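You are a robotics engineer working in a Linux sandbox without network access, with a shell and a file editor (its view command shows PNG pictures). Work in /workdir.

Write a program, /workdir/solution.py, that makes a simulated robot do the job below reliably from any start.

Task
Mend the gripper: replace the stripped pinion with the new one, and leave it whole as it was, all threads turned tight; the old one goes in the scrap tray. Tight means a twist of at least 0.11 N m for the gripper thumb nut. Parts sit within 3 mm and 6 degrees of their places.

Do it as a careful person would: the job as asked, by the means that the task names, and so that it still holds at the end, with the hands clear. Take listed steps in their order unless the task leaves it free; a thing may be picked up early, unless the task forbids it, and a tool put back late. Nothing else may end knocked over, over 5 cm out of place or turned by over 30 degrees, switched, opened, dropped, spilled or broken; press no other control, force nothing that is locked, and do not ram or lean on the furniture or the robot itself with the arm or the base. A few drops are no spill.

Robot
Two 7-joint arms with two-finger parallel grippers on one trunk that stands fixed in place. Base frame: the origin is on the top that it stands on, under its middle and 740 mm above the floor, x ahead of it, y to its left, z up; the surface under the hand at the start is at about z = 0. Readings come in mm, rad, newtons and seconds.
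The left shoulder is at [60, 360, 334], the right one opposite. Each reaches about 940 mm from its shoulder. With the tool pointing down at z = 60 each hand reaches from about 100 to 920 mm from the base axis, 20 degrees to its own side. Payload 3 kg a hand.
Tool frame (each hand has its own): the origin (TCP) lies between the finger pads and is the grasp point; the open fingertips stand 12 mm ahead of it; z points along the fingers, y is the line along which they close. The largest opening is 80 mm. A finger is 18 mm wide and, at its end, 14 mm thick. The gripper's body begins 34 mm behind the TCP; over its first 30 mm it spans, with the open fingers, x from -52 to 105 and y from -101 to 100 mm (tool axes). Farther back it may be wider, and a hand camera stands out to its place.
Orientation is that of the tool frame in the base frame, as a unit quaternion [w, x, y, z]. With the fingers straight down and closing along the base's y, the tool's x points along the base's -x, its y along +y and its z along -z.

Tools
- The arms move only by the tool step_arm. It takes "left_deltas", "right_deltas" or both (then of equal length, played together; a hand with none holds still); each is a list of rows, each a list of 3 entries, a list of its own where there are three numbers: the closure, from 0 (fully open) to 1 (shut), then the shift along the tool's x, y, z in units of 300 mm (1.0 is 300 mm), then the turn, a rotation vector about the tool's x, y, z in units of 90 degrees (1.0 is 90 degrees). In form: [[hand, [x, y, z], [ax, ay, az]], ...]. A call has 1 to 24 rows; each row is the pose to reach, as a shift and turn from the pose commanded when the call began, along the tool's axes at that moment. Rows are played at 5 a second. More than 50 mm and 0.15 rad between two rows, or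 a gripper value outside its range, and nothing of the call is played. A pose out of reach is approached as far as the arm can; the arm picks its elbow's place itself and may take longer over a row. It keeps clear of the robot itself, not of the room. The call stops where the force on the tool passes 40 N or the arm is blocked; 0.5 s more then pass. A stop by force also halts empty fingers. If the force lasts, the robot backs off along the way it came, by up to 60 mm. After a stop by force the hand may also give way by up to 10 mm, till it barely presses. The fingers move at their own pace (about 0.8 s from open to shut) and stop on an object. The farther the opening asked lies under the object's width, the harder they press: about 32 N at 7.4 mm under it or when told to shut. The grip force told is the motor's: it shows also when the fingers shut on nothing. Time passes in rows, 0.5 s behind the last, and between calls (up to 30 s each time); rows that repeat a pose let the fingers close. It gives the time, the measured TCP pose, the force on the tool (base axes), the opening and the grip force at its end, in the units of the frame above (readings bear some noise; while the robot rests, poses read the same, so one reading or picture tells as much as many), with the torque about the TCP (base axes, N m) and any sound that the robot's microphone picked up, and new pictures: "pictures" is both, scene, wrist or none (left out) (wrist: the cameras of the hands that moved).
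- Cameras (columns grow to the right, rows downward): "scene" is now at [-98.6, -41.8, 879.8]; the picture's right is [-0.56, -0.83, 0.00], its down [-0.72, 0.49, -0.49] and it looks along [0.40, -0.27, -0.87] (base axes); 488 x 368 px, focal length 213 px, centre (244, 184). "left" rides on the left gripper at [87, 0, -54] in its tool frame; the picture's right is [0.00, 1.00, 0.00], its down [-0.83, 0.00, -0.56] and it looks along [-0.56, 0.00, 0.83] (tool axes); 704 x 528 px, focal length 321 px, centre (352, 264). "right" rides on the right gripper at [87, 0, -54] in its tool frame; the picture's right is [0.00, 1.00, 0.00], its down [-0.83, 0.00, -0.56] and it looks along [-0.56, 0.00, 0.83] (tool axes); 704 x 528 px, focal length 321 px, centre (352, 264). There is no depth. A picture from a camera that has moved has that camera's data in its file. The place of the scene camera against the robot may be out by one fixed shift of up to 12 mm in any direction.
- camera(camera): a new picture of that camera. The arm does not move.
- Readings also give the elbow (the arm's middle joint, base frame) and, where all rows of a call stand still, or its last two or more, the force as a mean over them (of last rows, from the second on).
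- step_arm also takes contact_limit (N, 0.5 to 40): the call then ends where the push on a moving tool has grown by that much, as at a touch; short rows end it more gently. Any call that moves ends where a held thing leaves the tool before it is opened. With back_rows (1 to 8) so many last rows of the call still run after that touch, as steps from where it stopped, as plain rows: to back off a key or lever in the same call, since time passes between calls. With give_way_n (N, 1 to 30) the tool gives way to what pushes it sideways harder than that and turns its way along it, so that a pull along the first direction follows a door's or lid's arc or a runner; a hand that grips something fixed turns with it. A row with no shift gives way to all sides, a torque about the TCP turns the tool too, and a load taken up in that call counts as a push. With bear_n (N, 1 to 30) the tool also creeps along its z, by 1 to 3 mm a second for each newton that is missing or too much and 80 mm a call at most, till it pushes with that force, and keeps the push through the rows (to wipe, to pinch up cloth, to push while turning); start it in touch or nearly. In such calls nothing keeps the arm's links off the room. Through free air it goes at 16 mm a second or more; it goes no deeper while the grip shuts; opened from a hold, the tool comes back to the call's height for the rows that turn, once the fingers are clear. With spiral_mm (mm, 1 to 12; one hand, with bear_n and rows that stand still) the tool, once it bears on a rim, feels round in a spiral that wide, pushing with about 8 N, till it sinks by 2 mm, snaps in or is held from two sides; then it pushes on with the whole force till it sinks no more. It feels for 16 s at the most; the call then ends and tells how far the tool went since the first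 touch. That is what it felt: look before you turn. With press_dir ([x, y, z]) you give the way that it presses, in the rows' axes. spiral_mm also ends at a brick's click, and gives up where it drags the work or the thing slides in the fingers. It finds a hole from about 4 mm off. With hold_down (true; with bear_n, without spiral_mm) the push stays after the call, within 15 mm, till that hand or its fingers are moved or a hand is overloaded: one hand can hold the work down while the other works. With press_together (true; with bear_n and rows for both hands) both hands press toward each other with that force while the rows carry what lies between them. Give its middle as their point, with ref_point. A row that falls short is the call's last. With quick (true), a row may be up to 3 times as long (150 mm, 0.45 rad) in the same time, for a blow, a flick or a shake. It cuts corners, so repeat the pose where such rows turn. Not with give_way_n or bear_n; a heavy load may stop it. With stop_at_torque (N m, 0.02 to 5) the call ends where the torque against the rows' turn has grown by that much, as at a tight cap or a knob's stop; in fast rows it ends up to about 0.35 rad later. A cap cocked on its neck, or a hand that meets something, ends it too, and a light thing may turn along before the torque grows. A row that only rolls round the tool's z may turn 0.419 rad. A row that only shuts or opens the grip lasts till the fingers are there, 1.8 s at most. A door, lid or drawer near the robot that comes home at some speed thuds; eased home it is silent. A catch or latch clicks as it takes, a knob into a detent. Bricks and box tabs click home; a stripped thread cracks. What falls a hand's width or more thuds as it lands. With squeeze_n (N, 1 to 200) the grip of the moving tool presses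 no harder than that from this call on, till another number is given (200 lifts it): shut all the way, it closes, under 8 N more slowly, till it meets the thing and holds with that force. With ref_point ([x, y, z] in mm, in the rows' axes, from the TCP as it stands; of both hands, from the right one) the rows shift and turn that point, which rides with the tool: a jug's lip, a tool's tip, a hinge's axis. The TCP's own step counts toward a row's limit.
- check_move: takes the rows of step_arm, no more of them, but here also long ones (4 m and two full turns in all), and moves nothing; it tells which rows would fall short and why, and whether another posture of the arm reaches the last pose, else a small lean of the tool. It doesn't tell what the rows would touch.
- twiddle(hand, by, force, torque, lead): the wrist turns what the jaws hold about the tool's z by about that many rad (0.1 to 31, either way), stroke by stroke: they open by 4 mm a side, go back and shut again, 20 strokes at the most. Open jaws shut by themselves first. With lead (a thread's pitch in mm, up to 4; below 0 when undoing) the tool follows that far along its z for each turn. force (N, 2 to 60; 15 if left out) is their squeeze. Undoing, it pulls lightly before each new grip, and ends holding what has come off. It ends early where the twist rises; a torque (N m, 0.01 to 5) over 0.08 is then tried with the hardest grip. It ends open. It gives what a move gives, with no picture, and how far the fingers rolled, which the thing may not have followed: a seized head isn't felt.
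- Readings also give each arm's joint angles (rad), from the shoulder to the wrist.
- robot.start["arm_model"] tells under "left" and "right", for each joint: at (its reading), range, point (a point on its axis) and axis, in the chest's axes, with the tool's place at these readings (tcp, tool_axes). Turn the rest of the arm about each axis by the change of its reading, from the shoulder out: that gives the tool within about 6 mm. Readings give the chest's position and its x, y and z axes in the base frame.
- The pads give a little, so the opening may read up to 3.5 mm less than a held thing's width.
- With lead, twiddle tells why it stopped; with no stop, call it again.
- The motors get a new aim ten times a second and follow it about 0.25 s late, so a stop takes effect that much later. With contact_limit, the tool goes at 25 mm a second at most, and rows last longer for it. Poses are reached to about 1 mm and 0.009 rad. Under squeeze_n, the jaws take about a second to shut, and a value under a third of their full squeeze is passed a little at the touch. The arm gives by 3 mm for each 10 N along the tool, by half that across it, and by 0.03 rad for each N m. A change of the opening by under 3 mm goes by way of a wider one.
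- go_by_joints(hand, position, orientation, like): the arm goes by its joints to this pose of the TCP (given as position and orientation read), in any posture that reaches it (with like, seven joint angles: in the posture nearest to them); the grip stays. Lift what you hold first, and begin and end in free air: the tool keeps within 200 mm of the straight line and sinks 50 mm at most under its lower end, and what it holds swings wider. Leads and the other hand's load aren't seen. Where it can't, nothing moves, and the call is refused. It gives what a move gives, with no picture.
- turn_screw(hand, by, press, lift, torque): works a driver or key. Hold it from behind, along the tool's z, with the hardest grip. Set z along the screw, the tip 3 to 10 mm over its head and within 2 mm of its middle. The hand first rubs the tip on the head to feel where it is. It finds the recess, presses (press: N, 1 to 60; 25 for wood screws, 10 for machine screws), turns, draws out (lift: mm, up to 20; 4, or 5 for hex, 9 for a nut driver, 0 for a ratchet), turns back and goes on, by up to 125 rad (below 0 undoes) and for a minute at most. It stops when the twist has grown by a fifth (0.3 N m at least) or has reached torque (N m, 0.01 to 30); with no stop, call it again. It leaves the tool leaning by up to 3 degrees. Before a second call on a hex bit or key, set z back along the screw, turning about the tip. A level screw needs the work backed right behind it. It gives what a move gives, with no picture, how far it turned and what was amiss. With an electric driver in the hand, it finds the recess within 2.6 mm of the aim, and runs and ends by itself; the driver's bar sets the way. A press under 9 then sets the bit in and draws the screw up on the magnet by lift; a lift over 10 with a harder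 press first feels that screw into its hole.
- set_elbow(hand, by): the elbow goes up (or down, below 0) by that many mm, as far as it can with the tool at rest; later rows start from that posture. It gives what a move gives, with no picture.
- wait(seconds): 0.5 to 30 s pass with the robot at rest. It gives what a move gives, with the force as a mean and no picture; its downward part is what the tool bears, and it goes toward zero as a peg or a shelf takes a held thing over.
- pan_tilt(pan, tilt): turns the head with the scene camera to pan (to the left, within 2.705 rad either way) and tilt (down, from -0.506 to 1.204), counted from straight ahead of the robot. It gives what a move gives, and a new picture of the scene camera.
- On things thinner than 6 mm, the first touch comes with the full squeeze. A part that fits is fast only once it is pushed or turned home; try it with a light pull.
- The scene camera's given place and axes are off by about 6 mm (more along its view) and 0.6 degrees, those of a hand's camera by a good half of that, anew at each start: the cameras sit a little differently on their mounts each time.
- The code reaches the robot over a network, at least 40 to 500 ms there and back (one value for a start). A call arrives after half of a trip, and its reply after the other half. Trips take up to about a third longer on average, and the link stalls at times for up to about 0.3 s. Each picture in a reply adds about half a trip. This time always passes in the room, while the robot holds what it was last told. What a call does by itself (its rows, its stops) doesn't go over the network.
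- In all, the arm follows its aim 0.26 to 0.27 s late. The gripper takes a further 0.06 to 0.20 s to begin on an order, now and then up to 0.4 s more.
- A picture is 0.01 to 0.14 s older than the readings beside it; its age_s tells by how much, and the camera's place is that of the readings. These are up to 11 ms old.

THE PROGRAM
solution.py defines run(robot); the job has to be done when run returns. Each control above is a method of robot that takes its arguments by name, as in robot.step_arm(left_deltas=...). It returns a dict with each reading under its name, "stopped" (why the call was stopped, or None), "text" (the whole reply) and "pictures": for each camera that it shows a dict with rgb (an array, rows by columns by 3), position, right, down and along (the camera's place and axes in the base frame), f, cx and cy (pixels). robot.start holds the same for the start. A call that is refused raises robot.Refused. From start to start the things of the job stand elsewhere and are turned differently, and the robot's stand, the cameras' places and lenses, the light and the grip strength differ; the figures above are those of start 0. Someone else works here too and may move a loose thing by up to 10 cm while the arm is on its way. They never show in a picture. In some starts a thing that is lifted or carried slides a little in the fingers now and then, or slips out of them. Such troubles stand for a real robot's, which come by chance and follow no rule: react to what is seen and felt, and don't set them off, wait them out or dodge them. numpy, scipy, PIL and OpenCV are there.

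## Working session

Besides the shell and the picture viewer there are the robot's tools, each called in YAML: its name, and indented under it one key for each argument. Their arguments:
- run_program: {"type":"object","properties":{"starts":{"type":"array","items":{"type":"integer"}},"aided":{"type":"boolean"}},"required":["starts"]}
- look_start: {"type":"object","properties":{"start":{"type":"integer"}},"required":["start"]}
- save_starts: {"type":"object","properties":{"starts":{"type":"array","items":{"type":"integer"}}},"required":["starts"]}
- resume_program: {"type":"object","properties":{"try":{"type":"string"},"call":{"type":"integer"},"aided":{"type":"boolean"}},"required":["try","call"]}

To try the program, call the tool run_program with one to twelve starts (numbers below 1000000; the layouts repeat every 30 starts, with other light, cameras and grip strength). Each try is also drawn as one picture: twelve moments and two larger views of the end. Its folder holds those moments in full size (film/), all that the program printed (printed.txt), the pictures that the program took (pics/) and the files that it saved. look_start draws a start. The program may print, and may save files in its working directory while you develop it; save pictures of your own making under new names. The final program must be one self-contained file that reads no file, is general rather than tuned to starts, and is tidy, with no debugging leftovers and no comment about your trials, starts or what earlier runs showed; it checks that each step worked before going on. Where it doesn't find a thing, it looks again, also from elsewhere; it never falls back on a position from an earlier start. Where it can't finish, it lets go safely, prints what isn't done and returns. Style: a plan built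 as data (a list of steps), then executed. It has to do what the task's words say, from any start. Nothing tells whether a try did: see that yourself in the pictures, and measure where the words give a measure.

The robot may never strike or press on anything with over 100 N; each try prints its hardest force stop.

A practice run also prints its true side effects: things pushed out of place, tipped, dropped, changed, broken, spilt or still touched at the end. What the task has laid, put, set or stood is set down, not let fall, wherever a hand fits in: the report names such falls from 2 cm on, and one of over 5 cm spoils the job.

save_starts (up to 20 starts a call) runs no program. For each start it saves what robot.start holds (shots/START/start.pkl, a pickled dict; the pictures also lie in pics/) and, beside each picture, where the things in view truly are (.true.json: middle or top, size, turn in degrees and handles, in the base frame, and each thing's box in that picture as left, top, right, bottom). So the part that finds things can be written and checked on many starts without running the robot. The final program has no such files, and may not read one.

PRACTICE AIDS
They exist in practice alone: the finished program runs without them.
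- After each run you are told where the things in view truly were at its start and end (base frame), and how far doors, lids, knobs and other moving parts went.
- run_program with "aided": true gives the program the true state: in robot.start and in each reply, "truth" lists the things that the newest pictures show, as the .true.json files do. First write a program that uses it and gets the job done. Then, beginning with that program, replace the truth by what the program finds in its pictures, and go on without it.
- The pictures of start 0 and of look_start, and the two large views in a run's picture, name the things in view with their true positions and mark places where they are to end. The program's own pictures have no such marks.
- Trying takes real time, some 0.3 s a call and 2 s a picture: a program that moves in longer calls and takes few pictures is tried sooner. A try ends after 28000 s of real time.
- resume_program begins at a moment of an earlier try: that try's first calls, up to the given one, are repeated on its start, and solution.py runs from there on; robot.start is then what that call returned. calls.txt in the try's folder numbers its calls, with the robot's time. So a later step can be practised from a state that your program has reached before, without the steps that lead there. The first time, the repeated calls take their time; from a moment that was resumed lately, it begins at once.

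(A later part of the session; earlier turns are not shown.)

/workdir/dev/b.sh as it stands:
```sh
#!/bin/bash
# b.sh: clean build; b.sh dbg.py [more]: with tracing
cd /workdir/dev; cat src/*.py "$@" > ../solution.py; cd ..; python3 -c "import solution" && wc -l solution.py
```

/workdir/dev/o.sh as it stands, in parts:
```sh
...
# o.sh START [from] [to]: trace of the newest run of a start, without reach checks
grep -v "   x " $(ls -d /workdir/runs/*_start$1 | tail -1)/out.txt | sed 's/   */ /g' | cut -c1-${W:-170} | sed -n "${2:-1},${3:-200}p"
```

```bash
cd /workdir/dev; cat src/b_vision.py
```

```text
# ---------------------------------------------------------------- Seeing

def sample(image, pixels, order=1):
    return ndimage.map_coordinates(image, [pixels[..., 1], pixels[..., 0]], order=order)


def morph(mask, operation, size):
    kernel = cv2.getStructuringElement(cv2.MORPH_ELLIPSE, (int(size) | 1,) * 2)
    return cv2.morphologyEx(mask.astype(np.uint8), operation, kernel) > 0


def patches(mask, least):
    """The connected patches of a mask that have at least so many pixels."""
    count, labels, stats, _ = cv2.connectedComponentsWithStats(mask.astype(np.uint8))
    return [labels == k for k in range(1, count) if stats[k, cv2.CC_STAT_AREA] >= least]


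class View:
    """One picture with its camera. Tints are taken against the bench's wood, which cancels the light."""
    FINE = 3

    def __init__(self, picture, mount, fingers):
        axes = Rotation.from_matrix(np.c_[picture['right'], picture['down'], picture['along']])
        self.given = frame(picture['position'], axes.as_rotvec())
        self.pose = self.given @ mount
        self.f, self.centre = picture['f'], np.array([picture['cx'], picture['cy']]) - 0.5
        self.rgb = picture['rgb'].astype(np.float32)
        self.size = self.rgb.shape[:2]
        self.clear = self.draw(fingers, fine=1) == 0
        log = np.log(cv2.GaussianBlur(self.rgb, (0, 0), 0.8) + 6)
        tints = np.stack([log[..., 0] - log[..., 1], log[..., 1] - log[..., 2], log[..., 1]])
        woody = (abs(tints[0] - 0.23) < 0.12) & (abs(tints[1] - 0.38) < 0.2)
        if not woody.any():
            raise Fault('the bench is not in the picture')
        red, warm, self.light = tints - np.median(tints[:, woody], 1)[:, None, None]
        cool = -red - warm
        tests = {'yellow': [(warm - 0.25) / 0.12, (0.25 - red) / 0.1],
                 'orange': [(red - 0.24) / 0.1, (warm + 0.02) / 0.08],
                 'red': [(red - 0.42) / 0.15, (0.02 - warm) / 0.08],
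                 'blue': [(cool - np.clip(cool, 0.3, 0.8)) / 0.2],
                 'grey': [(cool - 0.2) / 0.1, (0.8 - cool) / 0.15],
                 'dim': [(cool - 0.2) / 0.1, (0.8 - cool) / 0.15, -self.light / 0.12],
                 'dark': [(cool - 0.2) / 0.1, (0.8 - cool) / 0.15, (-0.1 - self.light) / 0.4],
                 'black': [(cool - 0.2) / 0.1, (0.8 - cool) / 0.15, (-0.5 - self.light) / 0.2],
                 'white': [(cool - 0.15) / 0.1, (self.light + 0.45) / 0.2],
                 'wood': [(0.13 - abs(red)) / 0.05, (0.15 - abs(cool)) / 0.05 + 2 * (cool < 0)]}
        self.colours = {name: np.clip(np.min(test, 0), -1, 1) * self.clear for name, test in tests.items()}

    def project(self, points, camera=None):
        rays = carry(inv(self.pose if camera is None else camera), points)
        return self.centre + self.f * rays[..., :2] / np.maximum(rays[..., 2:], 1)

    def ray(self, pixel):
        ray = self.pose[:3, :3] @ np.r_[(pixel - self.centre) / self.f, 1]
        return ray / norm(ray)

    def on_level(self, pixel, z):
        ray = self.ray(pixel)
        return self.pose[:3, 3] + ray * (z - self.pose[2, 3]) / min(ray[2], -1e-3)

    def draw(self, solids, bores=(), fine=FINE):
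        """The mask of what the solids cover, at `fine` times the picture's size."""
        def hull(points):
            pixels = (self.project(points.reshape(-1, 3)) + 0.5) * fine - 0.5
            return cv2.convexHull(np.clip(pixels, -1e4, 1e4).astype(np.float32))

        mask = np.zeros(np.multiply(self.size, fine), np.uint8)
        for solid in solids:
            cv2.fillConvexPoly(mask, np.int32(np.round(hull(solid))), 1)
        for low, high in bores:
            area, through = cv2.intersectConvexConvex(hull(low), hull(high))
            if area > 0:
                cv2.fillConvexPoly(mask, np.int32(np.round(through)), 0)
        return mask

    def cover(self, shape, pose):
        return (self.draw([carry(pose, solid) for solid in shape.solids], fine=1) > 0) & self.clear

    def share(self, shape, pose):
        """How much of what the shape would cover here has its colour."""
        cover = self.cover(shape, pose)
        return (cover & (self.colours[shape.colour] > 0)).sum() / max(cover.sum(), 1)

    def sightings(self, shape):
        """(likeness, rough pose) of the patches on the bench that could be the shape, the best first."""
        by_wood = morph(morph(self.colours['wood'] > 0, cv2.MORPH_OPEN, 5), cv2.MORPH_DILATE, 11)
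        mask = np.zeros(self.size, bool)
        for patch in patches(self.colours[shape.colour] > 0, 25):
            if by_wood[morph(patch, cv2.MORPH_GRADIENT, 3)].mean() > 0.15:
                mask |= patch
        found = []
        for group in patches(morph(mask, cv2.MORPH_DILATE, 0.7 * shape.radius * self.f / self.pose[2, 3]), 60):
            hull = cv2.convexHull(cv2.findNonZero(np.uint8(group & mask)))
            patch = cv2.fillConvexPoly(np.zeros(self.size, np.uint8), hull, 1) > 0
            x, y, _ = self.on_level(np.array(ndimage.center_of_mass(patch))[::-1], shape.height / 2)
            poses = [flat(x, y, 0, yaw) for yaw in shape.yaws]
            likeness = [(cover & patch).sum() / (cover | patch).sum() for cover in (self.cover(shape, p) for p in poses)]
            if max(likeness) > 0.35:
                found.append((max(likeness), poses[np.argmax(likeness)]))
        return sorted(found, key=lambda sighting: -sighting[0])

    def outline(self, shape, pose, reach):
        """Seek the picture's edges within `reach` pixels of the shape's outline.

        Gives the shape's points that have an edge, their normals in the picture, where the edges
        lie along these, and how many points were tried.
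        """
        on_rims = shape.rims is not None and reach <= 3
        points, tangents = shape.rims if on_rims else shape.edges
        at = self.project(carry(pose, points))
        along = self.project(carry(pose, points + 0.1 * tangents)) - at
        normal = along[:, ::-1] * (1, -1) / (norm(along, axis=1)[:, None] + 1e-9)
        keep = sample(self.clear, at, 0)
        if not on_rims:
            mask = self.draw([carry(pose, s) for s in shape.solids], [carry(pose, b) for b in shape.bores])
            inner, outer = (sample(mask, (at + s * normal + 0.5) * self.FINE - 0.5, 0).astype(int) for s in (-0.4, 0.4))
            keep &= inner != outer
            normal *= (inner - outer)[:, None]
        points, at, normal = points[keep], at[keep], normal[keep]

        steps = np.arange(-reach - 2, reach + 2.01, 0.25)
        across = at[:, None] + steps[:, None] * normal[:, None]
        colour = sample(self.colours[shape.colour], across)
        slope = sum(ndimage.gaussian_filter1d(sample(self.rgb[..., c], across), 2.5, order=1) ** 2 for c in range(3))
        shifts, middle = steps[8:-8], slope[:, 8:-8]
        if on_rims:
            peak = (middle >= slope[:, 7:-9]) & (middle > slope[:, 9:-7]) & (middle > 1)
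            score = peak * middle ** 0.5 * np.exp(-(shifts / reach) ** 2) * (colour.max(1, keepdims=True) > 0)
        else:
            total = np.cumsum(colour, 1)
            inside, outside = (total[:, 8:-8] - total[:, :-16]) / 8, (total[:, 8:-8] - total[:, 16:]) / 8
            score = (np.minimum(inside, outside) > 0.1) * (inside + outside + 0.5 - 0.5 * abs(shifts) / reach)
        rough = shifts[score.argmax(1)]
        weight = slope ** 2 * np.exp(-((steps - rough[:, None]) / (0.8 if on_rims else 1.5)) ** 4) + 1e-30
        place = (at * normal).sum(1) + weight @ steps / weight.sum(1)
        found = score.max(1) > 0
        return points[found], normal[found], place[found], len(points)


@dataclass
class Match:
    pose: np.ndarray
    quality: float
    good: bool
    mount: np.ndarray


ON_LEVEL = (10, 10, 0, 0, 0, 0.2)
ANY_WAY = (10, 10, 10, 0.3, 0.3, 0.3)
NEAR, WIDE = (12, 6, 3, 2, 2), (40, 25, 12, 6, 4, 3, 2, 2)


def fit(views, shape, pose, freedom, reaches=NEAR, axes=None, calibrate=False):
    """Move the shape till its outline lies on the edges in the views.

    `freedom` is the likely shift and turn along `axes` (the base's, if none are given).
    With `calibrate`, the camera's seat on the hand is fitted along with it.
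    """
    axes = frame(pose[:3, 3]) if axes is None else axes
    spread = np.r_[freedom, np.array([4, 4, 4, 0.006, 0.006, 0.006]) * calibrate]
    free = np.flatnonzero(spread)

    def unpack(x):
        move = np.zeros(12)
        move[free] = x * spread[free]
        return axes @ frame(move[:3], move[3:6]) @ inv(axes) @ pose, frame(move[6:9], move[9:])

    def cameras(mount):
        return [view.given @ mount if calibrate else view.pose for view in views]

    def misfit(x):
        moved, mount = unpack(x)
        return np.concatenate([(view.project(carry(moved, points), camera) * normal).sum(1) - place
                               for view, camera, (points, normal, place, _) in zip(views, cameras(mount), edges)])

    def cost(x, scale):
        error = misfit(x)
        return np.r_[error / (1 + (error / scale) ** 2) ** 0.25 / 1.5, x]

    x = np.zeros(len(free))
    for reach in reaches:
        edges = [view.outline(shape, unpack(x)[0], reach) for view in views]
        x = least_squares(cost, x, max_nfev=12, args=(0.25 * reach,)).x
        for view, camera in zip(views, cameras(unpack(x)[1])):
            view.pose = camera
    quality = (abs(misfit(x)) < 1.2).sum() / max(sum(edge[3] for edge in edges), 20)
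    return Match(unpack(x)[0], quality, quality >= shape.fair, unpack(x)[1])


def best(matches):
    return max(matches, key=lambda match: match.quality)


def stances(shape):
    """Poses about its middle that cover the ways in which a shape may lie."""
    if shape is BRIDGE:
        slopes, rolls = (0, 0.25, -0.25, 0.5, -0.5, 0.85, -0.85), (0, 0.45, -0.45, 0.95, -0.95, PI / 2)
        turns = Rotation.from_euler('ZYX', list(product(shape.yaws, slopes, rolls)))
    else:
        tips = [(0, 0), *product(np.arange(8) * PI / 4, (0.25, 0.5, 0.85, PI / 2, 2.2, 2.7)), (0, PI)]
        turns = Rotation.from_euler('ZYZ', [(toward, lean, spin - toward) for toward, lean in tips for spin in shape.yaws])
    return [frame(turn=turn) @ frame(-shape.middle) for turn in turns.as_rotvec()]


def guesses(views, shape, centre, taken):
    """Poses round the centre, and off the taken points, at which the views show the shape's colour; the likeliest first."""
    step = 2.5
    cells = np.moveaxis(np.mgrid[-150:150:step, -150:150:step, -10:110:step], 0, -1) + (*centre[:2], 0)
    votes = np.mean([sample(view.colours[shape.colour], view.project(cells)) for view in views], 0)
    dense = ndimage.gaussian_filter(votes, 2)[::2, ::2, ::2]
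    middles = cells[::2, ::2, ::2]
    keep = (dense > -0.2) & (norm(middles[..., :2] - centre[:2], axis=-1) < 115) & (abs(middles[..., 2] - 45) < 43)
    for point in taken:
        keep &= norm((middles - point) * (1, 1, 0.5), axis=-1) > 17
    middles = middles[keep][np.argsort(-dense[keep])[:1500]]

    outline = shape.points[::len(shape.points) // 60] - shape.middle
    core, halo = (shape.middle + outline * (1 + by / abs(outline).max(0)) for by in (-1.5, 6))
    options = []
    for stance in stances(shape) if len(middles) else ():
        def vote(points):
            spots = np.round((middles[:, None] + carry(stance, points) - cells[0, 0, 0]) / step).astype(int)
            return votes.ravel()[np.ravel_multi_index(np.moveaxis(spots, -1, 0), votes.shape, mode='clip')].mean(1)

        sunk = np.maximum(-3 - middles[:, 2] - carry(stance, shape.points)[:, 2].min(), 0)
        score = vote(core) - 0.5 * vote(halo) - 0.1 * sunk - 0.05 * min(tilt(stance), 1)
        options += [(score[k], frame(middles[k]) @ stance) for k in np.argsort(-score)[:4]]
    given = []
    for _, pose in sorted(options, key=lambda option: -option[0]):
        if not any(alike(pose, other, 12, 0.45) for other in given):
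            given.append(pose)
            yield pose


def recognise(views, shape, centre, taken):
    """The best match for a part that lies any way up near the centre; None if there is no good one."""
    def settle(guess):
        match = fit(views, shape, guess, ANY_WAY, axes=frame(carry(guess, shape.middle)))
        lowest = carry(match.pose, shape.points)[:, 2].min()
        match.quality -= 0.1 * max(-1.5 - lowest, 0) + 0.04 * min(tilt(match.pose), 1) + 0.03 * (lowest > 3)
        return match

    matches = sorted(map(settle, islice(guesses(views, shape, centre, taken), 26)), key=lambda match: -match.quality)
    over = frame(2 * shape.points.mean(0), (PI, 0, 0))
    matches += [settle(match.pose @ over) for match in matches[:6] if shape is not BRIDGE]
    matches = [match for match in matches if match.quality >= shape.fair
               and all(norm(carry(match.pose, shape.middle) - point) > 12 for point in taken)]
    return best(matches) if matches else None


class Bench:
    """A map from the overview: where the bench is bare, and the tops of what stands on it and of the wall behind it."""
    CELL = 5
    LEAFLET_SLOPE, LEAFLET_TOP, CLUTTER_TOP = 1.9, 280, 75

    def __init__(self, views, housing):
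        self.cells = np.moveaxis(np.mgrid[100:750:self.CELL, -750:750:self.CELL, :1], 0, -1)[:, :, 0].astype(float)
        seen, wood, taken, white, dull = np.zeros((5, *self.cells.shape[:2]), bool)
        for view in views:
            pixels = view.project(self.cells)
            edges = ndimage.gaussian_gradient_magnitude(cv2.medianBlur(view.light, 5), 1.5)
            plain = (view.colours['wood'] > 0) & (edges < 0.045)
            seen |= sample(view.clear, pixels, 0)
            wood |= sample(morph(plain, cv2.MORPH_OPEN, 5), pixels, 0)
            taken |= sample(morph(view.clear & ~plain, cv2.MORPH_DILATE, 3), pixels, 0)
            beside = view.draw([carry(housing, prism(circle(75), 0, 110))], fine=1) == 0
            white |= sample(view.colours['white'] * beside, pixels) > 0
            dull |= sample(view.colours['grey'], pixels) > 0
        self.room = ndimage.distance_transform_edt(np.pad(seen & ~taken, 1))[1:-1, 1:-1] * self.CELL

        ahead = self.cells[..., 0] > 220
        clutter = morph(dull, cv2.MORPH_OPEN, 5) & ahead & (norm(self.cells - housing[:3, 3], axis=2) > 230)
        sheets = morph(ndimage.binary_fill_holes(morph(white & ahead, cv2.MORPH_CLOSE, 3)), cv2.MORPH_OPEN, 9)
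        behind = np.cumsum(sum(patches(sheets, 600), np.zeros_like(seen)), 0) > 0
        behind = ndimage.grey_closing(behind, size=(1, 31))
        ramp = np.minimum(np.cumsum(behind, 0) * self.CELL * self.LEAFLET_SLOPE, self.LEAFLET_TOP)
        heights = np.maximum(ndimage.maximum_filter1d(ramp, 7, axis=1), clutter * ~behind * self.CLUTTER_TOP)
        far_edge = self.cells[wood.sum(1) > 20][-1, ::2, :2]
        wall = [ring(far_edge - (10, 0), z) for z in (100, 250, 400, 550)]
        self.tops = np.vstack([np.dstack([self.cells[..., :2], heights])[heights > 0], *wall])

    @staticmethod
    def holds(pose):
        return 60 < pose[0, 3] < 750 and abs(pose[1, 3]) < 720
```

```bash
cd /workdir/dev; ./b.sh dbg.py
```

```text
1910 solution.py
```

run_program:
  starts: [1523,1501,1520,1516]
  aided: true

```text
start 1523: the program ran to its end; ended at 1330 s after 1068 calls; force stops 0; side effects: none; picture: runs/047_start1523/film.png
truly, at the start (base frame, mm): gripper housing middle [308.0, -100.0, 33.0], turned -56.0 degrees; gripper jaw middle [309.0, -116.0, 65.0], turned -56.0 degrees; gripper jaw middle [307.0, -85.0, 65.0], turned 124.0 degrees; pinion middle [231.0, 115.0, 12.0], turned 73.0 degrees; bearing bridge middle [308.0, -100.0, 51.0], turned -56.0 degrees; stripped pinion middle [308.0, -100.0, 48.0], turned -56.0 degrees; grip scrap tray top [286.0, -276.0, 4.0], turned -1.0 degrees; gripper leaflet middle [545.0, -212.0, 133.0], turned -84.0 degrees; scrap tray middle [286.0, -276.0, 12.0], turned -1.0 degrees; pinion board middle [311.0, 134.0, 7.0], turned -97.0 degrees
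truly, at the end (base frame, mm): gripper housing middle [307.0, -100.0, 33.0], turned -57.0 degrees; gripper jaw middle [307.0, -115.0, 65.0], turned -57.0 degrees; gripper jaw middle [307.0, -84.0, 65.0], turned 122.0 degrees; pinion middle [307.0, -100.0, 48.0], turned 118.0 degrees; bearing bridge middle [307.0, -100.0, 51.0], turned -57.0 degrees; gripper thumb nut middle [274.0, -121.0, 63.0], turned 109.0 degrees; gripper thumb nut middle [341.0, -78.0, 63.0], turned 14.0 degrees; stripped pinion middle [268.0, -279.0, 16.0], turned -31.0 degrees; grip scrap tray top [286.0, -276.0, 4.0], turned -1.0 degrees
Could not take off the bearing bridge: a pose was out of reach
Could not free the hand: a pose was out of reach
Could not free the hand: a pose was out of reach
Could not put on the bearing bridge: a pose was out of reach
The gripper is mended, and the stripped pinion is in the scrap tray.

start 1501: the program ran to its end; ended at 1398 s after 1007 calls; force stops 0; side effects: none; picture: runs/047_start1501/film.png
truly, at the start (base frame, mm): gripper housing middle [302.0, -53.0, 33.0], turned -117.0 degrees; gripper jaw middle [288.0, -62.0, 65.0], turned -117.0 degrees; gripper jaw middle [315.0, -45.0, 65.0], turned 63.0 degrees; pinion middle [140.0, -175.0, 12.0], turned 50.0 degrees; bearing bridge middle [302.0, -53.0, 51.0], turned -117.0 degrees; gripper thumb nut middle [337.0, -72.0, 63.0], turned -117.0 degrees; stripped pinion middle [302.0, -53.0, 48.0], turned -117.0 degrees; grip scrap tray top [262.0, -230.0, 4.0], turned -164.0 degrees; gripper leaflet middle [493.0, -269.0, 133.0], turned -90.0 degrees; scrap tray middle [262.0, -230.0, 12.0], turned -164.0 degrees; pinion board middle [290.0, 132.0, 7.0], turned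 -110.0 degrees
truly, at the end (base frame, mm): gripper housing middle [301.0, -52.0, 33.0], turned -117.0 degrees; gripper jaw middle [288.0, -61.0, 65.0], turned -117.0 degrees; gripper jaw middle [314.0, -45.0, 65.0], turned 63.0 degrees; pinion middle [301.0, -53.0, 48.0], turned 60.0 degrees; bearing bridge middle [301.0, -53.0, 51.0], turned -117.0 degrees; gripper thumb nut middle [265.0, -34.0, 63.0], turned 21.0 degrees; gripper thumb nut middle [337.0, -71.0, 63.0], turned 31.0 degrees; stripped pinion middle [245.0, -238.0, 16.0], turned -77.0 degrees; grip scrap tray top [262.0, -230.0, 4.0], turned -164.0 degrees
The gripper is mended, and the stripped pinion is in the scrap tray.

start 1520: the program ran to its end; ended at 1174 s after 946 calls; force stops 0; side effects: none; picture: runs/047_start1520/film.png
truly, at the start (base frame, mm): gripper housing middle [291.0, -113.0, 33.0], turned -102.0 degrees; gripper jaw middle [280.0, -124.0, 65.0], turned -102.0 degrees; gripper jaw middle [301.0, -101.0, 65.0], turned 78.0 degrees; pinion middle [287.0, 6.0, 12.0], turned 34.0 degrees; bearing bridge middle [291.0, -113.0, 51.0], turned -102.0 degrees; gripper thumb nut middle [252.0, -104.0, 63.0], turned -102.0 degrees; gripper thumb nut middle [330.0, -121.0, 63.0], turned -102.0 degrees; grip scrap tray top [323.0, -388.0, 4.0], turned -103.0 degrees; gripper leaflet middle [580.0, -28.0, 133.0], turned -94.0 degrees; scrap tray middle [323.0, -388.0, 12.0], turned -103.0 degrees; pinion board middle [363.0, 126.0, 7.0], turned -121.0 degrees
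truly, at the end (base frame, mm): gripper housing middle [290.0, -113.0, 33.0], turned -102.0 degrees; gripper jaw middle [280.0, -124.0, 65.0], turned -104.0 degrees; gripper jaw middle [301.0, -102.0, 65.0], turned 78.0 degrees; pinion middle [290.0, -113.0, 48.0], turned 15.0 degrees; bearing bridge middle [290.0, -113.0, 51.0], turned -103.0 degrees; gripper thumb nut middle [251.0, -104.0, 63.0], turned 61.0 degrees; gripper thumb nut middle [329.0, -122.0, 63.0], turned 89.0 degrees; stripped pinion middle [326.0, -373.0, 16.0], turned -103.0 degrees; grip scrap tray top [323.0, -388.0, 4.0], turned -103.0 degrees
Could not put on the bearing bridge: the bearing bridge has tipped in the fingers
The gripper is mended, and the stripped pinion is in the scrap tray.

start 1516: the program ran to its end; ended at 1187 s after 972 calls; force stops 1, the hardest at 40 N; side effects: none; picture: runs/047_start1516/film.png
truly, at the start (base frame, mm): gripper housing middle [350.0, 34.0, 33.0], turned -74.0 degrees; gripper jaw middle [346.0, 19.0, 65.0], turned -74.0 degrees; gripper jaw middle [354.0, 49.0, 65.0], turned 106.0 degrees; pinion middle [404.0, 271.0, 17.0], turned 130.0 degrees; bearing bridge middle [350.0, 34.0, 51.0], turned -74.0 degrees; grip scrap tray top [292.0, -209.0, 4.0], turned -83.0 degrees; gripper leaflet middle [612.0, -17.0, 133.0], turned -88.0 degrees; scrap tray middle [292.0, -209.0, 12.0], turned -83.0 degrees; pinion board middle [348.0, 290.0, 7.0], turned -90.0 degrees
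truly, at the end (base frame, mm): gripper housing middle [349.0, 34.0, 33.0], turned -73.0 degrees; gripper jaw middle [345.0, 18.0, 65.0], turned -73.0 degrees; gripper jaw middle [353.0, 48.0, 65.0], turned 106.0 degrees; pinion middle [349.0, 33.0, 48.0], turned -136.0 degrees; bearing bridge middle [350.0, 34.0, 51.0], turned -74.0 degrees; gripper thumb nut middle [311.0, 22.0, 63.0], turned 126.0 degrees; gripper thumb nut middle [388.0, 45.0, 63.0], turned 103.0 degrees; stripped pinion middle [292.0, -191.0, 16.0], turned -55.0 degrees; grip scrap tray top [292.0, -209.0, 4.0], turned -83.0 degrees
Could not take off the bearing bridge: stopped in row 7 (right hand): the force on the tool passed its limit at 40 N (the readings are from
The gripper is mended, and the stripped pinion is in the scrap tray.
```

```bash
cd /workdir/dev; for s in 1523; do grep -n "STEP\|FAULT" ../runs/047_start$s/out.txt | sed 's/   */ /g' | cut -c1-200; done; awk '/STEP take off the bearing/{on=1} /STEP put the stripped/{on=0} on' ../runs/047_start1523/out.txt | sed 's/   */ /g' | cut -c1-190 | head -90
```

```text
3: 13.4 c10 STEP note how the gripper stands None
10: 58.4 c34 STEP set the gripper straight, where the hand has room [1.253, 0.251, -0.171]
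13: 61.1 c38 STEP take off the first thumb nut [1.253, 0.251, -0.171]
30: 232.1 c162 STEP set the gripper straight, where the hand has room [0.813, 0.127, -0.693]
33: 237.4 c166 STEP take off the second thumb nut [1.379, 0.262, -0.293]
77: 421.7 c318 STEP set the gripper straight, where the hand has room [0.632, 0.038, -0.756]
89: 429.0 c332 STEP keep the jaws clear of the bridge [1.417, 0.291, -0.337]
94: 441.0 c340 STEP take off the bearing bridge [1.051, 0.279, 0.023]
129: 483.8 c391 FAULT take off the bearing bridge a pose was out of reach [0.607, 0.099, -0.302, 3.035, 1.173, 0.03, -3.611]
139: 487.1 c400 FAULT free the hand a pose was out of reach [0.731, 0.099, -0.421, 3.035, 1.189, 0.042, -3.62]
149: 490.4 c409 FAULT free the hand a pose was out of reach [1.019, 0.106, -0.698, 3.033, 1.218, 0.072, -3.637]
164: 501.5 c426 STEP take off the bearing bridge [-1.21, -0.56, 0.007]
168: 521.3 c435 STEP set the gripper straight, where the hand has room [-0.161, -0.51, 0.223]
174: 557.1 c462 STEP put the stripped pinion in the scrap tray [0.243, 0.363, 0.815]
185: 596.8 c496 STEP put in the new pinion [0.829, 0.695, 0.464]
208: 665.9 c546 STEP put on the bearing bridge [0.595, 0.279, 0.473]
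219: 678.4 c556 FAULT put on the bearing bridge a pose was out of reach [0.939, 0.11, -0.604, 3.032, 1.234, 0.063, -3.634]
240: 692.2 c580 STEP put on the bearing bridge [-1.206, -0.559, 0.005]
258: 762.3 c621 STEP set the gripper straight, where the hand has room [-1.503, -0.288, 2.602]
264: 789.0 c631 STEP screw on the first thumb nut [0.344, 0.33, 0.714]
297: 995.4 c775 STEP set the gripper straight, where the hand has room [-1.061, -0.408, 2.243]
308:1017.6 c790 STEP screw on the second thumb nut [0.337, 0.328, 0.721]
331:1216.4 c930 STEP set the gripper straight, where the hand has room [0.461, 0.288, 0.524]
334:1219.3 c934 STEP tighten the first thumb nut [0.51, 0.291, 0.552]
341:1251.8 c979 STEP tighten the second thumb nut [0.557, 0.302, 0.578]
348:1284.2 c1023 STEP leave the jaws as they were [0.407, 0.293, 0.576]
356:1313.5 c1051 STEP check the mended gripper [0.504, 0.29, 0.557]
361:1316.2 c1055 STEP put the gripper back in its place [0.504, 0.291, 0.557]
364:1318.9 c1059 STEP take the hands away [0.504, 0.291, 0.557]
 441.0 c340 STEP take off the bearing bridge [1.051, 0.279, 0.023]
 441.0 c340 remove bearing bridge
 441.0 c340 take_out bearing bridge
 444.3 c344 track gripper housing . -> True q0.69 #27 (314.5 -109.9 0.0 y143.5 t0) err[-0.5 0.1 -0. ] y-0 T0 jaws[-13.6, 12.7]
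 459.2 c356 lift bearing bridge (314.5 -109.9 47.0 y-126.5 t0) -> None w27.2 hold[-26.5 0. 12.7] inhand0 lean0
 459.2 c356 put_down 
 459.2 c357 x : row 15, 16, 17, 18 (row 15: joint 2, 7 at its end (1 is at the shoulder); short by 6.0 mm and 0.611 rad; another posture o
 459.2 c358 x : row 18, 19, 20, 21 (row 18: joint 2, 7 at its end (1 is at the shoulder); short by 5.0 mm and 0.611 rad; another posture o
 459.2 c359 x : row 16, 17, 18, 19, 20 (row 16: joint 2, 7 at its end (1 is at the shoulder); short by 5.0 mm and 0.716 rad; another postu
 459.2 c360 x : row 14, 15, 16, 17 (row 14: joint 2, 7 at its end (1 is at the shoulder); short by 7.0 mm and 0.576 rad; another posture o
 459.2 c361 x : row 17, 18, 19, 20, 21, 22 (row 17: joint 2, 7 at its end (1 is at the shoulder); short by 4.0 mm and 0.646 rad; another p
 459.2 c362 x : row 15, 16, 17, 18, 19, 20 (row 15: joint 2, 7 at its end (1 is at the shoulder); short by 4.0 mm and 0.506 rad; another p
 459.2 c363 x : row 16, 17, 18, 19, 20, 21 (row 16: joint 2, 7 at its end (1 is at the shoulder); short by 3.0 mm and 0.506 rad; another p
 459.2 c364 x : row 13, 14, 15, 16, 17 (row 13: joint 2, 7 at its end (1 is at the shoulder); short by 7.0 mm and 0.471 rad; another postu
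 459.2 c365 x : row 15, 16, 17, 18, 19 (row 15: joint 2, 7 at its end (1 is at the shoulder); short by 6.0 mm and 0.768 rad; another postu
 459.2 c366 x : row 18, 19, 20, 21, 22 (row 18: joint 2, 7 at its end (1 is at the shoulder); short by 6.0 mm and 0.768 rad; another postu
 459.2 c367 x : row 17, 18, 19, 20, 21, 22 (row 17: joint 2, 7 at its end (1 is at the shoulder); short by 6.0 mm and 0.75 rad; another po
 459.2 c368 x : row 14, 15, 16, 17 (row 14: joint 2, 7 at its end (1 is at the shoulder); short by 9.0 mm and 0.628 rad; another posture o
 459.2 c369 x : row 18, 19, 20, 21, 22, 23 (row 18: joint 2, 7 at its end (1 is at the shoulder); short by 4.0 mm and 0.576 rad; another p
 459.2 c370 x : row 16, 17, 18, 19, 20, 21, 22 (row 16: joint 2, 7 at its end (1 is at the shoulder); short by 4.0 mm and 0.541 rad; anoth
 459.2 c371 x : row 17, 18, 19, 20, 21, 22, 23 (row 17: joint 2, 7 at its end (1 is at the shoulder); short by 5.0 mm and 0.541 rad; anoth
 459.2 c372 x : row 14, 15, 16, 17, 18, 19 (row 14: joint 2, 7 at its end (1 is at the shoulder); short by 7.0 mm and 0.489 rad; another p
 459.2 c373 x : row 17, 18, 19, 20 (row 17: joint 7 at its end (1 is at the shoulder); short by 3.0 mm and 0.663 rad; another posture of t
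 459.2 c374 x : row 15, 16, 17, 18 (row 15: joint 2, 7 at its end (1 is at the shoulder); short by 5.0 mm and 0.593 rad; another posture o
 459.2 c375 x : row 16, 17, 18, 19 (row 16: joint 2, 7 at its end (1 is at the shoulder); short by 6.0 mm and 0.593 rad; another posture o
 459.2 c376 x : row 14, 15, 16 (row 14: joint 2, 7 at its end (1 is at the shoulder); short by 6.0 mm and 0.436 rad; another posture of th
 459.2 c377 x : row 13, 14 (row 13: joint 4, 7 at its end (1 is at the shoulder); short by 6.0 mm and 0.0 rad; another posture of the arm 
 459.2 c378 x : row 13, 14, 15, 16 (row 13: the arm would meet the robot's body; short by 6.0 mm and 0.017 rad; another posture of the arm
 459.2 c379 x : row 12, 13, 14, 15 (row 12: joint 4 at its end (1 is at the shoulder); short by 8.0 mm and 0.017 rad; another posture of t
 459.2 c381 x : row 12, 13 (row 12: joint 4, 7 at its end (1 is at the shoulder); short by 6.0 mm and 0.0 rad; another posture of the arm 
 459.2 c382 x : row 13, 14, 15 (row 13: joint 4 at its end (1 is at the shoulder); short by 23.0 mm and 0.035 rad; another posture of the 
 459.2 c383 x : row 13, 14, 15 (row 13: the arm would meet the robot's body; short by 26.0 mm and 0.035 rad; another posture of the arm re
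 476.6 c387 check_hold . -> None q0.84 #28 hold[-27.8 0. 13.4] err[-0.8 -0.4 -0.1] y-0 T0
 480.4 c389 ! {'contact_limit': 2.5} row 6 (left hand): the force on the tool changed by [305.9, 368.5, 13.0] yaw -2.74 F [0.4, 0.3, 0.0] w 27.2
 483.8 c391 ! {} [307.3, 369.5, 50.6] yaw -2.74 F [-0.2, -0.1, -0.7] w 35.2
 483.8 c391 FAULT take off the bearing bridge a pose was out of reach [0.607, 0.099, -0.302, 3.035, 1.173, 0.03, -3.611]
 483.8 c391 recover 
 484.9 c393 x : row 1, 2 (row 1: joint 4, 7 at its end (1 is at the shoulder); short by 9.0 mm and 0.0 rad; another posture of the arm rea
 484.9 c394 x : row 1, 2 (row 1: joint 4, 7 at its end (1 is at the shoulder); short by 10.0 mm and 0.087 rad; another posture of the arm 
 484.9 c395 x : row 1, 2 (row 1: joint 4, 7 at its end (1 is at the shoulder); short by 9.0 mm and 0.087 rad; another posture of the arm r
 484.9 c396 x : row 1, 2 (row 1: joint 4, 7 at its end (1 is at the shoulder); short by 9.0 mm and 0.087 rad; another posture of the arm r
 484.9 c397 x : row 1, 2 (row 1: joint 4, 7 at its end (1 is at the shoulder); short by 9.0 mm and 0.087 rad; another posture of the arm r
 484.9 c398 x : row 1, 2 (row 1: joint 4, 7 at its end (1 is at the shoulder); short by 10.0 mm and 0.087 rad; another posture of the arm 
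 484.9 c399 x : row 1, 2 (row 1: joint 4, 7 at its end (1 is at the shoulder); short by 8.0 mm and 0.087 rad; another posture of the arm r
 487.1 c400 ! {} [307.3, 369.4, 51.9] yaw -2.74 F [0.6, -0.7, 0.3] w 43.4
 487.1 c400 FAULT free the hand a pose was out of reach [0.731, 0.099, -0.421, 3.035, 1.189, 0.042, -3.62]
 487.1 c400 recover 
 488.2 c402 x : row 1, 2 (row 1: joint 4, 7 at its end (1 is at the shoulder); short by 8.0 mm and 0.0 rad; another posture of the arm rea
 488.2 c403 x : row 1, 2 (row 1: joint 4, 7 at its end (1 is at the shoulder); short by 9.0 mm and 0.087 rad; another posture of the arm r
 488.2 c404 x : row 1, 2 (row 1: joint 4, 7 at its end (1 is at the shoulder); short by 9.0 mm and 0.087 rad; another posture of the arm r
 488.2 c405 x : row 1, 2 (row 1: joint 4, 7 at its end (1 is at the shoulder); short by 8.0 mm and 0.087 rad; another posture of the arm r
 488.2 c406 x : row 1, 2 (row 1: joint 4, 7 at its end (1 is at the shoulder); short by 9.0 mm and 0.087 rad; another posture of the arm r
 488.2 c407 x : row 1, 2 (row 1: joint 4, 7 at its end (1 is at the shoulder); short by 9.0 mm and 0.087 rad; another posture of the arm r
 488.2 c408 x : row 1, 2 (row 1: joint 4, 7 at its end (1 is at the shoulder); short by 8.0 mm and 0.087 rad; another posture of the arm r
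 490.4 c409 ! {} [307.4, 369.4, 53.7] yaw -2.74 F [-0.3, -0.4, 0.3] w 51.2
 490.4 c409 FAULT free the hand a pose was out of reach [1.019, 0.106, -0.698, 3.033, 1.218, 0.072, -3.637]
 490.4 c409 recover 
 491.5 c411 x : row 1, 2 (row 1: joint 4, 7 at its end (1 is at the shoulder); short by 7.0 mm and 0.0 rad; another posture of the arm rea
 493.5 c413 retreat 
 493.5 c414 x : row 12, 13, 14, 15 (row 12: joint 3, 7 at its end (1 is at the shoulder); short by 20.0 mm and 3.142 rad; another posture 
 493.5 c415 x : row 13, 14, 15, 16, 17 (row 13: joint 3, 7 at its end (1 is at the shoulder); short by 17.0 mm and 2.897 rad; another post
 493.5 c416 x : row 12, 13, 14, 15, 16, 17, 18, 19 (row 12: joint 3, 7 at its end (1 is at the shoulder); short by 12.0 mm and 2.601 rad; 
 493.5 c417 x : row 17, 18, 19, 20 (row 17: joint 3, 7 at its end (1 is at the shoulder); short by 17.0 mm and 3.159 rad; another posture 
 493.5 c418 x : row 17, 18, 19, 20 (row 17: joint 3, 7 at its end (1 is at the shoulder); short by 17.0 mm and 3.159 rad; another posture 
 493.5 c419 x : row 12, 13 (row 12: joint 3, 7 at its end (1 is at the shoulder); short by 21.0 mm and 3.176 rad; another posture of the a
 493.5 c420 x : row 12, 13, 14 (row 12: joint 3, 7 at its end (1 is at the shoulder); short by 21.0 mm and 3.124 rad; another posture of t
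 493.5 c421 x : row 12, 13, 14, 15, 16 (row 12: joint 3, 7 at its end (1 is at the shoulder); short by 14.0 mm and 2.688 rad; another post
 493.5 c422 x : row 17, 18 (row 17: joint 3, 7 at its end (1 is at the shoulder); short by 17.0 mm and 3.176 rad; another posture of the a
 493.5 c423 x : row 17, 18 (row 17: joint 3, 7 at its end (1 is at the shoulder); short by 17.0 mm and 3.176 rad; another posture of the a
 501.5 c426 joints [1.124, 1.047, -2.335, 2.494, 0.684, 1.587, -1.419] [-1.21, -0.56, 0.007, 2.466, 0.003, 1.236, -0.005] 
 501.5 c426 STEP take off the bearing bridge [-1.21, -0.56, 0.007]
 501.5 c426 remove bearing bridge
 501.5 c426 find bearing bridge
 521.3 c435 examine bearing bridge [280.3 357.8 -0.5] -> True q0.71 #31 (281.6 358.4 0.0 y-157.1 t0) err[-0.4 0.4 -0.2] y-0 T0 rel[ 304. -357. 4.] 
 521.3 c435 STEP set the gripper straight, where the hand has room [-0.161, -0.51, 0.223]
 521.3 c435 arrange 
 533.0 c439 track gripper housing . -> True q0.78 #32 (314.5 -109.9 0.0 y143.6 t0) err[-0.5 0.1 -0. ] y-0 T0 jaws[-13.5, 12.7]
 533.0 c439 slide_housing (307.5 -100.3 0.0 y124.0 t0)
 538.2 c447 track gripper housing . -> True q0.68 #33 (314.4 -110.1 0.0 y143.6 t0) err[-0.6 -0.1 -0. ] y-0 T0 jaws[-13.6, 12.7]
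 557.1 c462 track gripper housing . -> True q0.81 #34 (305.8 -100.1 0.0 y123.8 t0) err[-0.2 -0.1 -0. ] y-0 T0 jaws[-12.5, 13.0]
```

```bash
cd /workdir/dev; awk '/STEP take off the bearing/{on=1} /STEP put the stripped/{on=0} on' ../runs/047_start1516/out.txt | sed 's/   */ /g' | cut -c1-190 | head -50; echo; awk '/STEP put on the bearing/{on=1} /STEP screw on/{on=0} on' ../runs/047_start1520/out.txt | sed 's/   */ /g' | cut -c1-190 | head -50
```

```text
 440.0 c352 STEP take off the bearing bridge [0.56, 0.183, 0.36]
 440.0 c352 remove bearing bridge
 440.0 c352 take_out bearing bridge
 442.7 c356 track gripper housing . -> True q0.68 #30 (351.5 32.5 0.0 y107.1 t0) err[ 0.5 -0.5 0. ] y0 T0 jaws[-11.9, 14.1]
 457.5 c369 lift bearing bridge (351.5 32.5 47.0 y-162.9 t0) -> None w26.8 hold[27.4 -0. 13.9] inhand0 lean0
 457.5 c369 put_down 
 463.5 c373 check_hold . -> None q0.45 #31 hold[28.3 -0. 14. ] err[ 0.4 -0.4 0.2] y0 T0
 467.3 c375 ! {'contact_limit': 2.5} row 7 (right hand): the force on the tool passed it [426.0, -250.3, 14.0] yaw 2.36 F [-0.9, 1.1, 2.4] w 26.8
 467.3 c375 FAULT take off the bearing bridge stopped in row 7 (right hand): the force on the tool passed its limit at 40 N (the readings are from after the stop); the commanded pose is now 
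 467.3 c375 recover 
 468.6 c377 put_down 
 474.5 c381 check_hold . -> None q0.29 #32 hold[26.5 -0. 15.2] err[ 0.9 -0.1 -1.1] y-0 T1
 478.3 c383 ! {'contact_limit': 2.5} row 7 (right hand): the force on the tool changed b [456.7, -150.2, 14.8] yaw -0.00 F [-0.2, -0.1, 0.7] w 26.8
 481.0 c385 let_go -> None 
 481.9 c386 track bearing bridge . -> True q0.90 #33 (430.0 -150.8 0.0 y179.7 t0) err[ 1. -0.8 -0.2] y-0 T0 
 481.9 c386 retreat 
 487.0 c389 joints [-0.34, -0.75, -0.696, 2.443, -0.457, 1.34, 0.414] [-1.21, -0.562, 0.009, 2.468, 0.005, 1.232, -0.007] 
 487.0 c389 STEP take off the bearing bridge [-1.21, -0.562, 0.009]
 487.0 c389 remove bearing bridge
 487.0 c389 STEP set the gripper straight, where the hand has room [-1.21, -0.562, 0.009]
 487.0 c389 arrange 
 496.4 c394 elbow [-0.059, 0.311, 0.948] [0.073, 0.262, 0.822] 
 498.3 c395 track gripper housing . -> True q0.80 #34 (351.6 32.2 0.0 y107.1 t0) err[ 0.6 -0.8 0. ] y0 T0 jaws[-11.6, 13.4]

 579.1 c439 STEP put on the bearing bridge [0.415, 0.339, 0.681]
 579.1 c439 install bearing bridge
 579.1 c439 fetch bearing bridge
 579.1 c439 pick_up bearing bridge
 585.8 c443 track bearing bridge . -> True q0.90 #45 (400.4 255.0 0.0 y157.3 t0) err[ 0.4 0. -0.1] y-1 T0 
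 595.1 c451 lift bearing bridge (400.4 255.0 0.0 y157.3 t0) -> None w27.0 hold[27. 0. 13.2] inhand0 lean0
 595.1 c451 put_in bearing bridge
 601.2 c455 track gripper housing . -> True q0.69 #46 (291.8 -113.9 0.0 y81.4 t0) err[-0.2 0.1 -0. ] y0 T0 jaws[-13.4, 13.3]
 604.3 c457 track gripper housing . -> True q0.55 #47 (292.3 -114.3 0.0 y81.3 t0) err[ 0.3 -0.3 -0. ] y0 T0 jaws[-13.1, 13.5]
 604.3 c457 check_hold . -> None q0.68 #47 hold[27.3 0. 8.4] err[ 0.9 -0.1 0.4] y0 T9
 604.3 c457 FAULT put on the bearing bridge the bearing bridge has tipped in the fingers [0.738, 0.407, 0.318, 2.236, -0.239, 0.527, 1.089]
 604.3 c457 recover 
 605.6 c459 put_down 
 612.2 c463 check_hold . -> None q0.61 #48 hold[27.5 0. 10. ] err[ 0.5 -0.1 -0.3] y0 T2
 615.7 c465 ! {'contact_limit': 2.5} row 5 (left hand): the force on the tool changed by [424.6, 256.1, 15.1] yaw 0.01 F [1.0, 0.6, 0.1] w 27.0
 618.4 c467 let_go -> None 
 619.3 c468 track bearing bridge . -> True q0.86 #49 (398.2 256.0 0.0 y-180.0 t0) err[ 0.2 0. -0.1] y0 T0 
 619.3 c468 retreat 
 624.5 c471 joints [-0.677, -0.632, -0.442, 2.466, -0.264, 1.264, 0.237] [-1.208, -0.559, 0.007, 2.466, 0.002, 1.232, -0.005] 
 624.5 c471 STEP put on the bearing bridge [-1.208, -0.559, 0.007]
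 624.5 c471 install bearing bridge
 624.5 c471 fetch bearing bridge
 624.5 c471 pick_up bearing bridge
 632.5 c475 track bearing bridge . -> True q0.87 #50 (398.2 256.0 0.0 y-180.0 t0) err[ 0.2 0. -0.1] y0 T0 
 645.4 c487 lift bearing bridge (398.2 256.0 0.0 y-180.0 t0) -> None w27.1 hold[27.2 0. 12.9] inhand0 lean0
 645.4 c487 put_in bearing bridge
 651.5 c491 track gripper housing . -> True q0.59 #51 (291.7 -114.0 0.0 y81.4 t0) err[-0.3 0. -0. ] y0 T0 jaws[-13.3, 13.2]
 654.3 c493 track gripper housing . -> True q0.63 #52 (292.3 -114.3 0.0 y81.3 t0) err[ 0.3 -0.3 -0. ] y0 T0 jaws[-13.1, 13.5]
 654.3 c493 check_hold . -> None q0.75 #52 hold[26.8 0. 13.6] err[ 0.9 -0.1 -0.2] y-0 T2
 662.6 c500 ! {'contact_limit': 3} row 11 (left hand): the force on the tool changed b [319.3, -118.9, 62.1] yaw -0.15 F [0.0, 0.7, 0.5] w 27.1
 665.5 c502 let_go -> None 
 668.2 c506 track gripper housing . -> True q0.70 #53 (292.0 -114.6 0.0 y81.5 t0) err[ 0. -0.6 -0. ] y-1 T0 jaws[-12.7, 12.8]
 668.2 c506 STEP set the gripper straight, where the hand has room [0.227, 0.4, 0.866]
 668.2 c506 arrange 
 670.5 c510 track gripper housing . -> True q0.69 #54 (292.1 -114.6 0.0 y81.2 t0) err[ 0.1 -0.6 -0. ] y-1 T0 jaws[-12.8, 12.8]
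```

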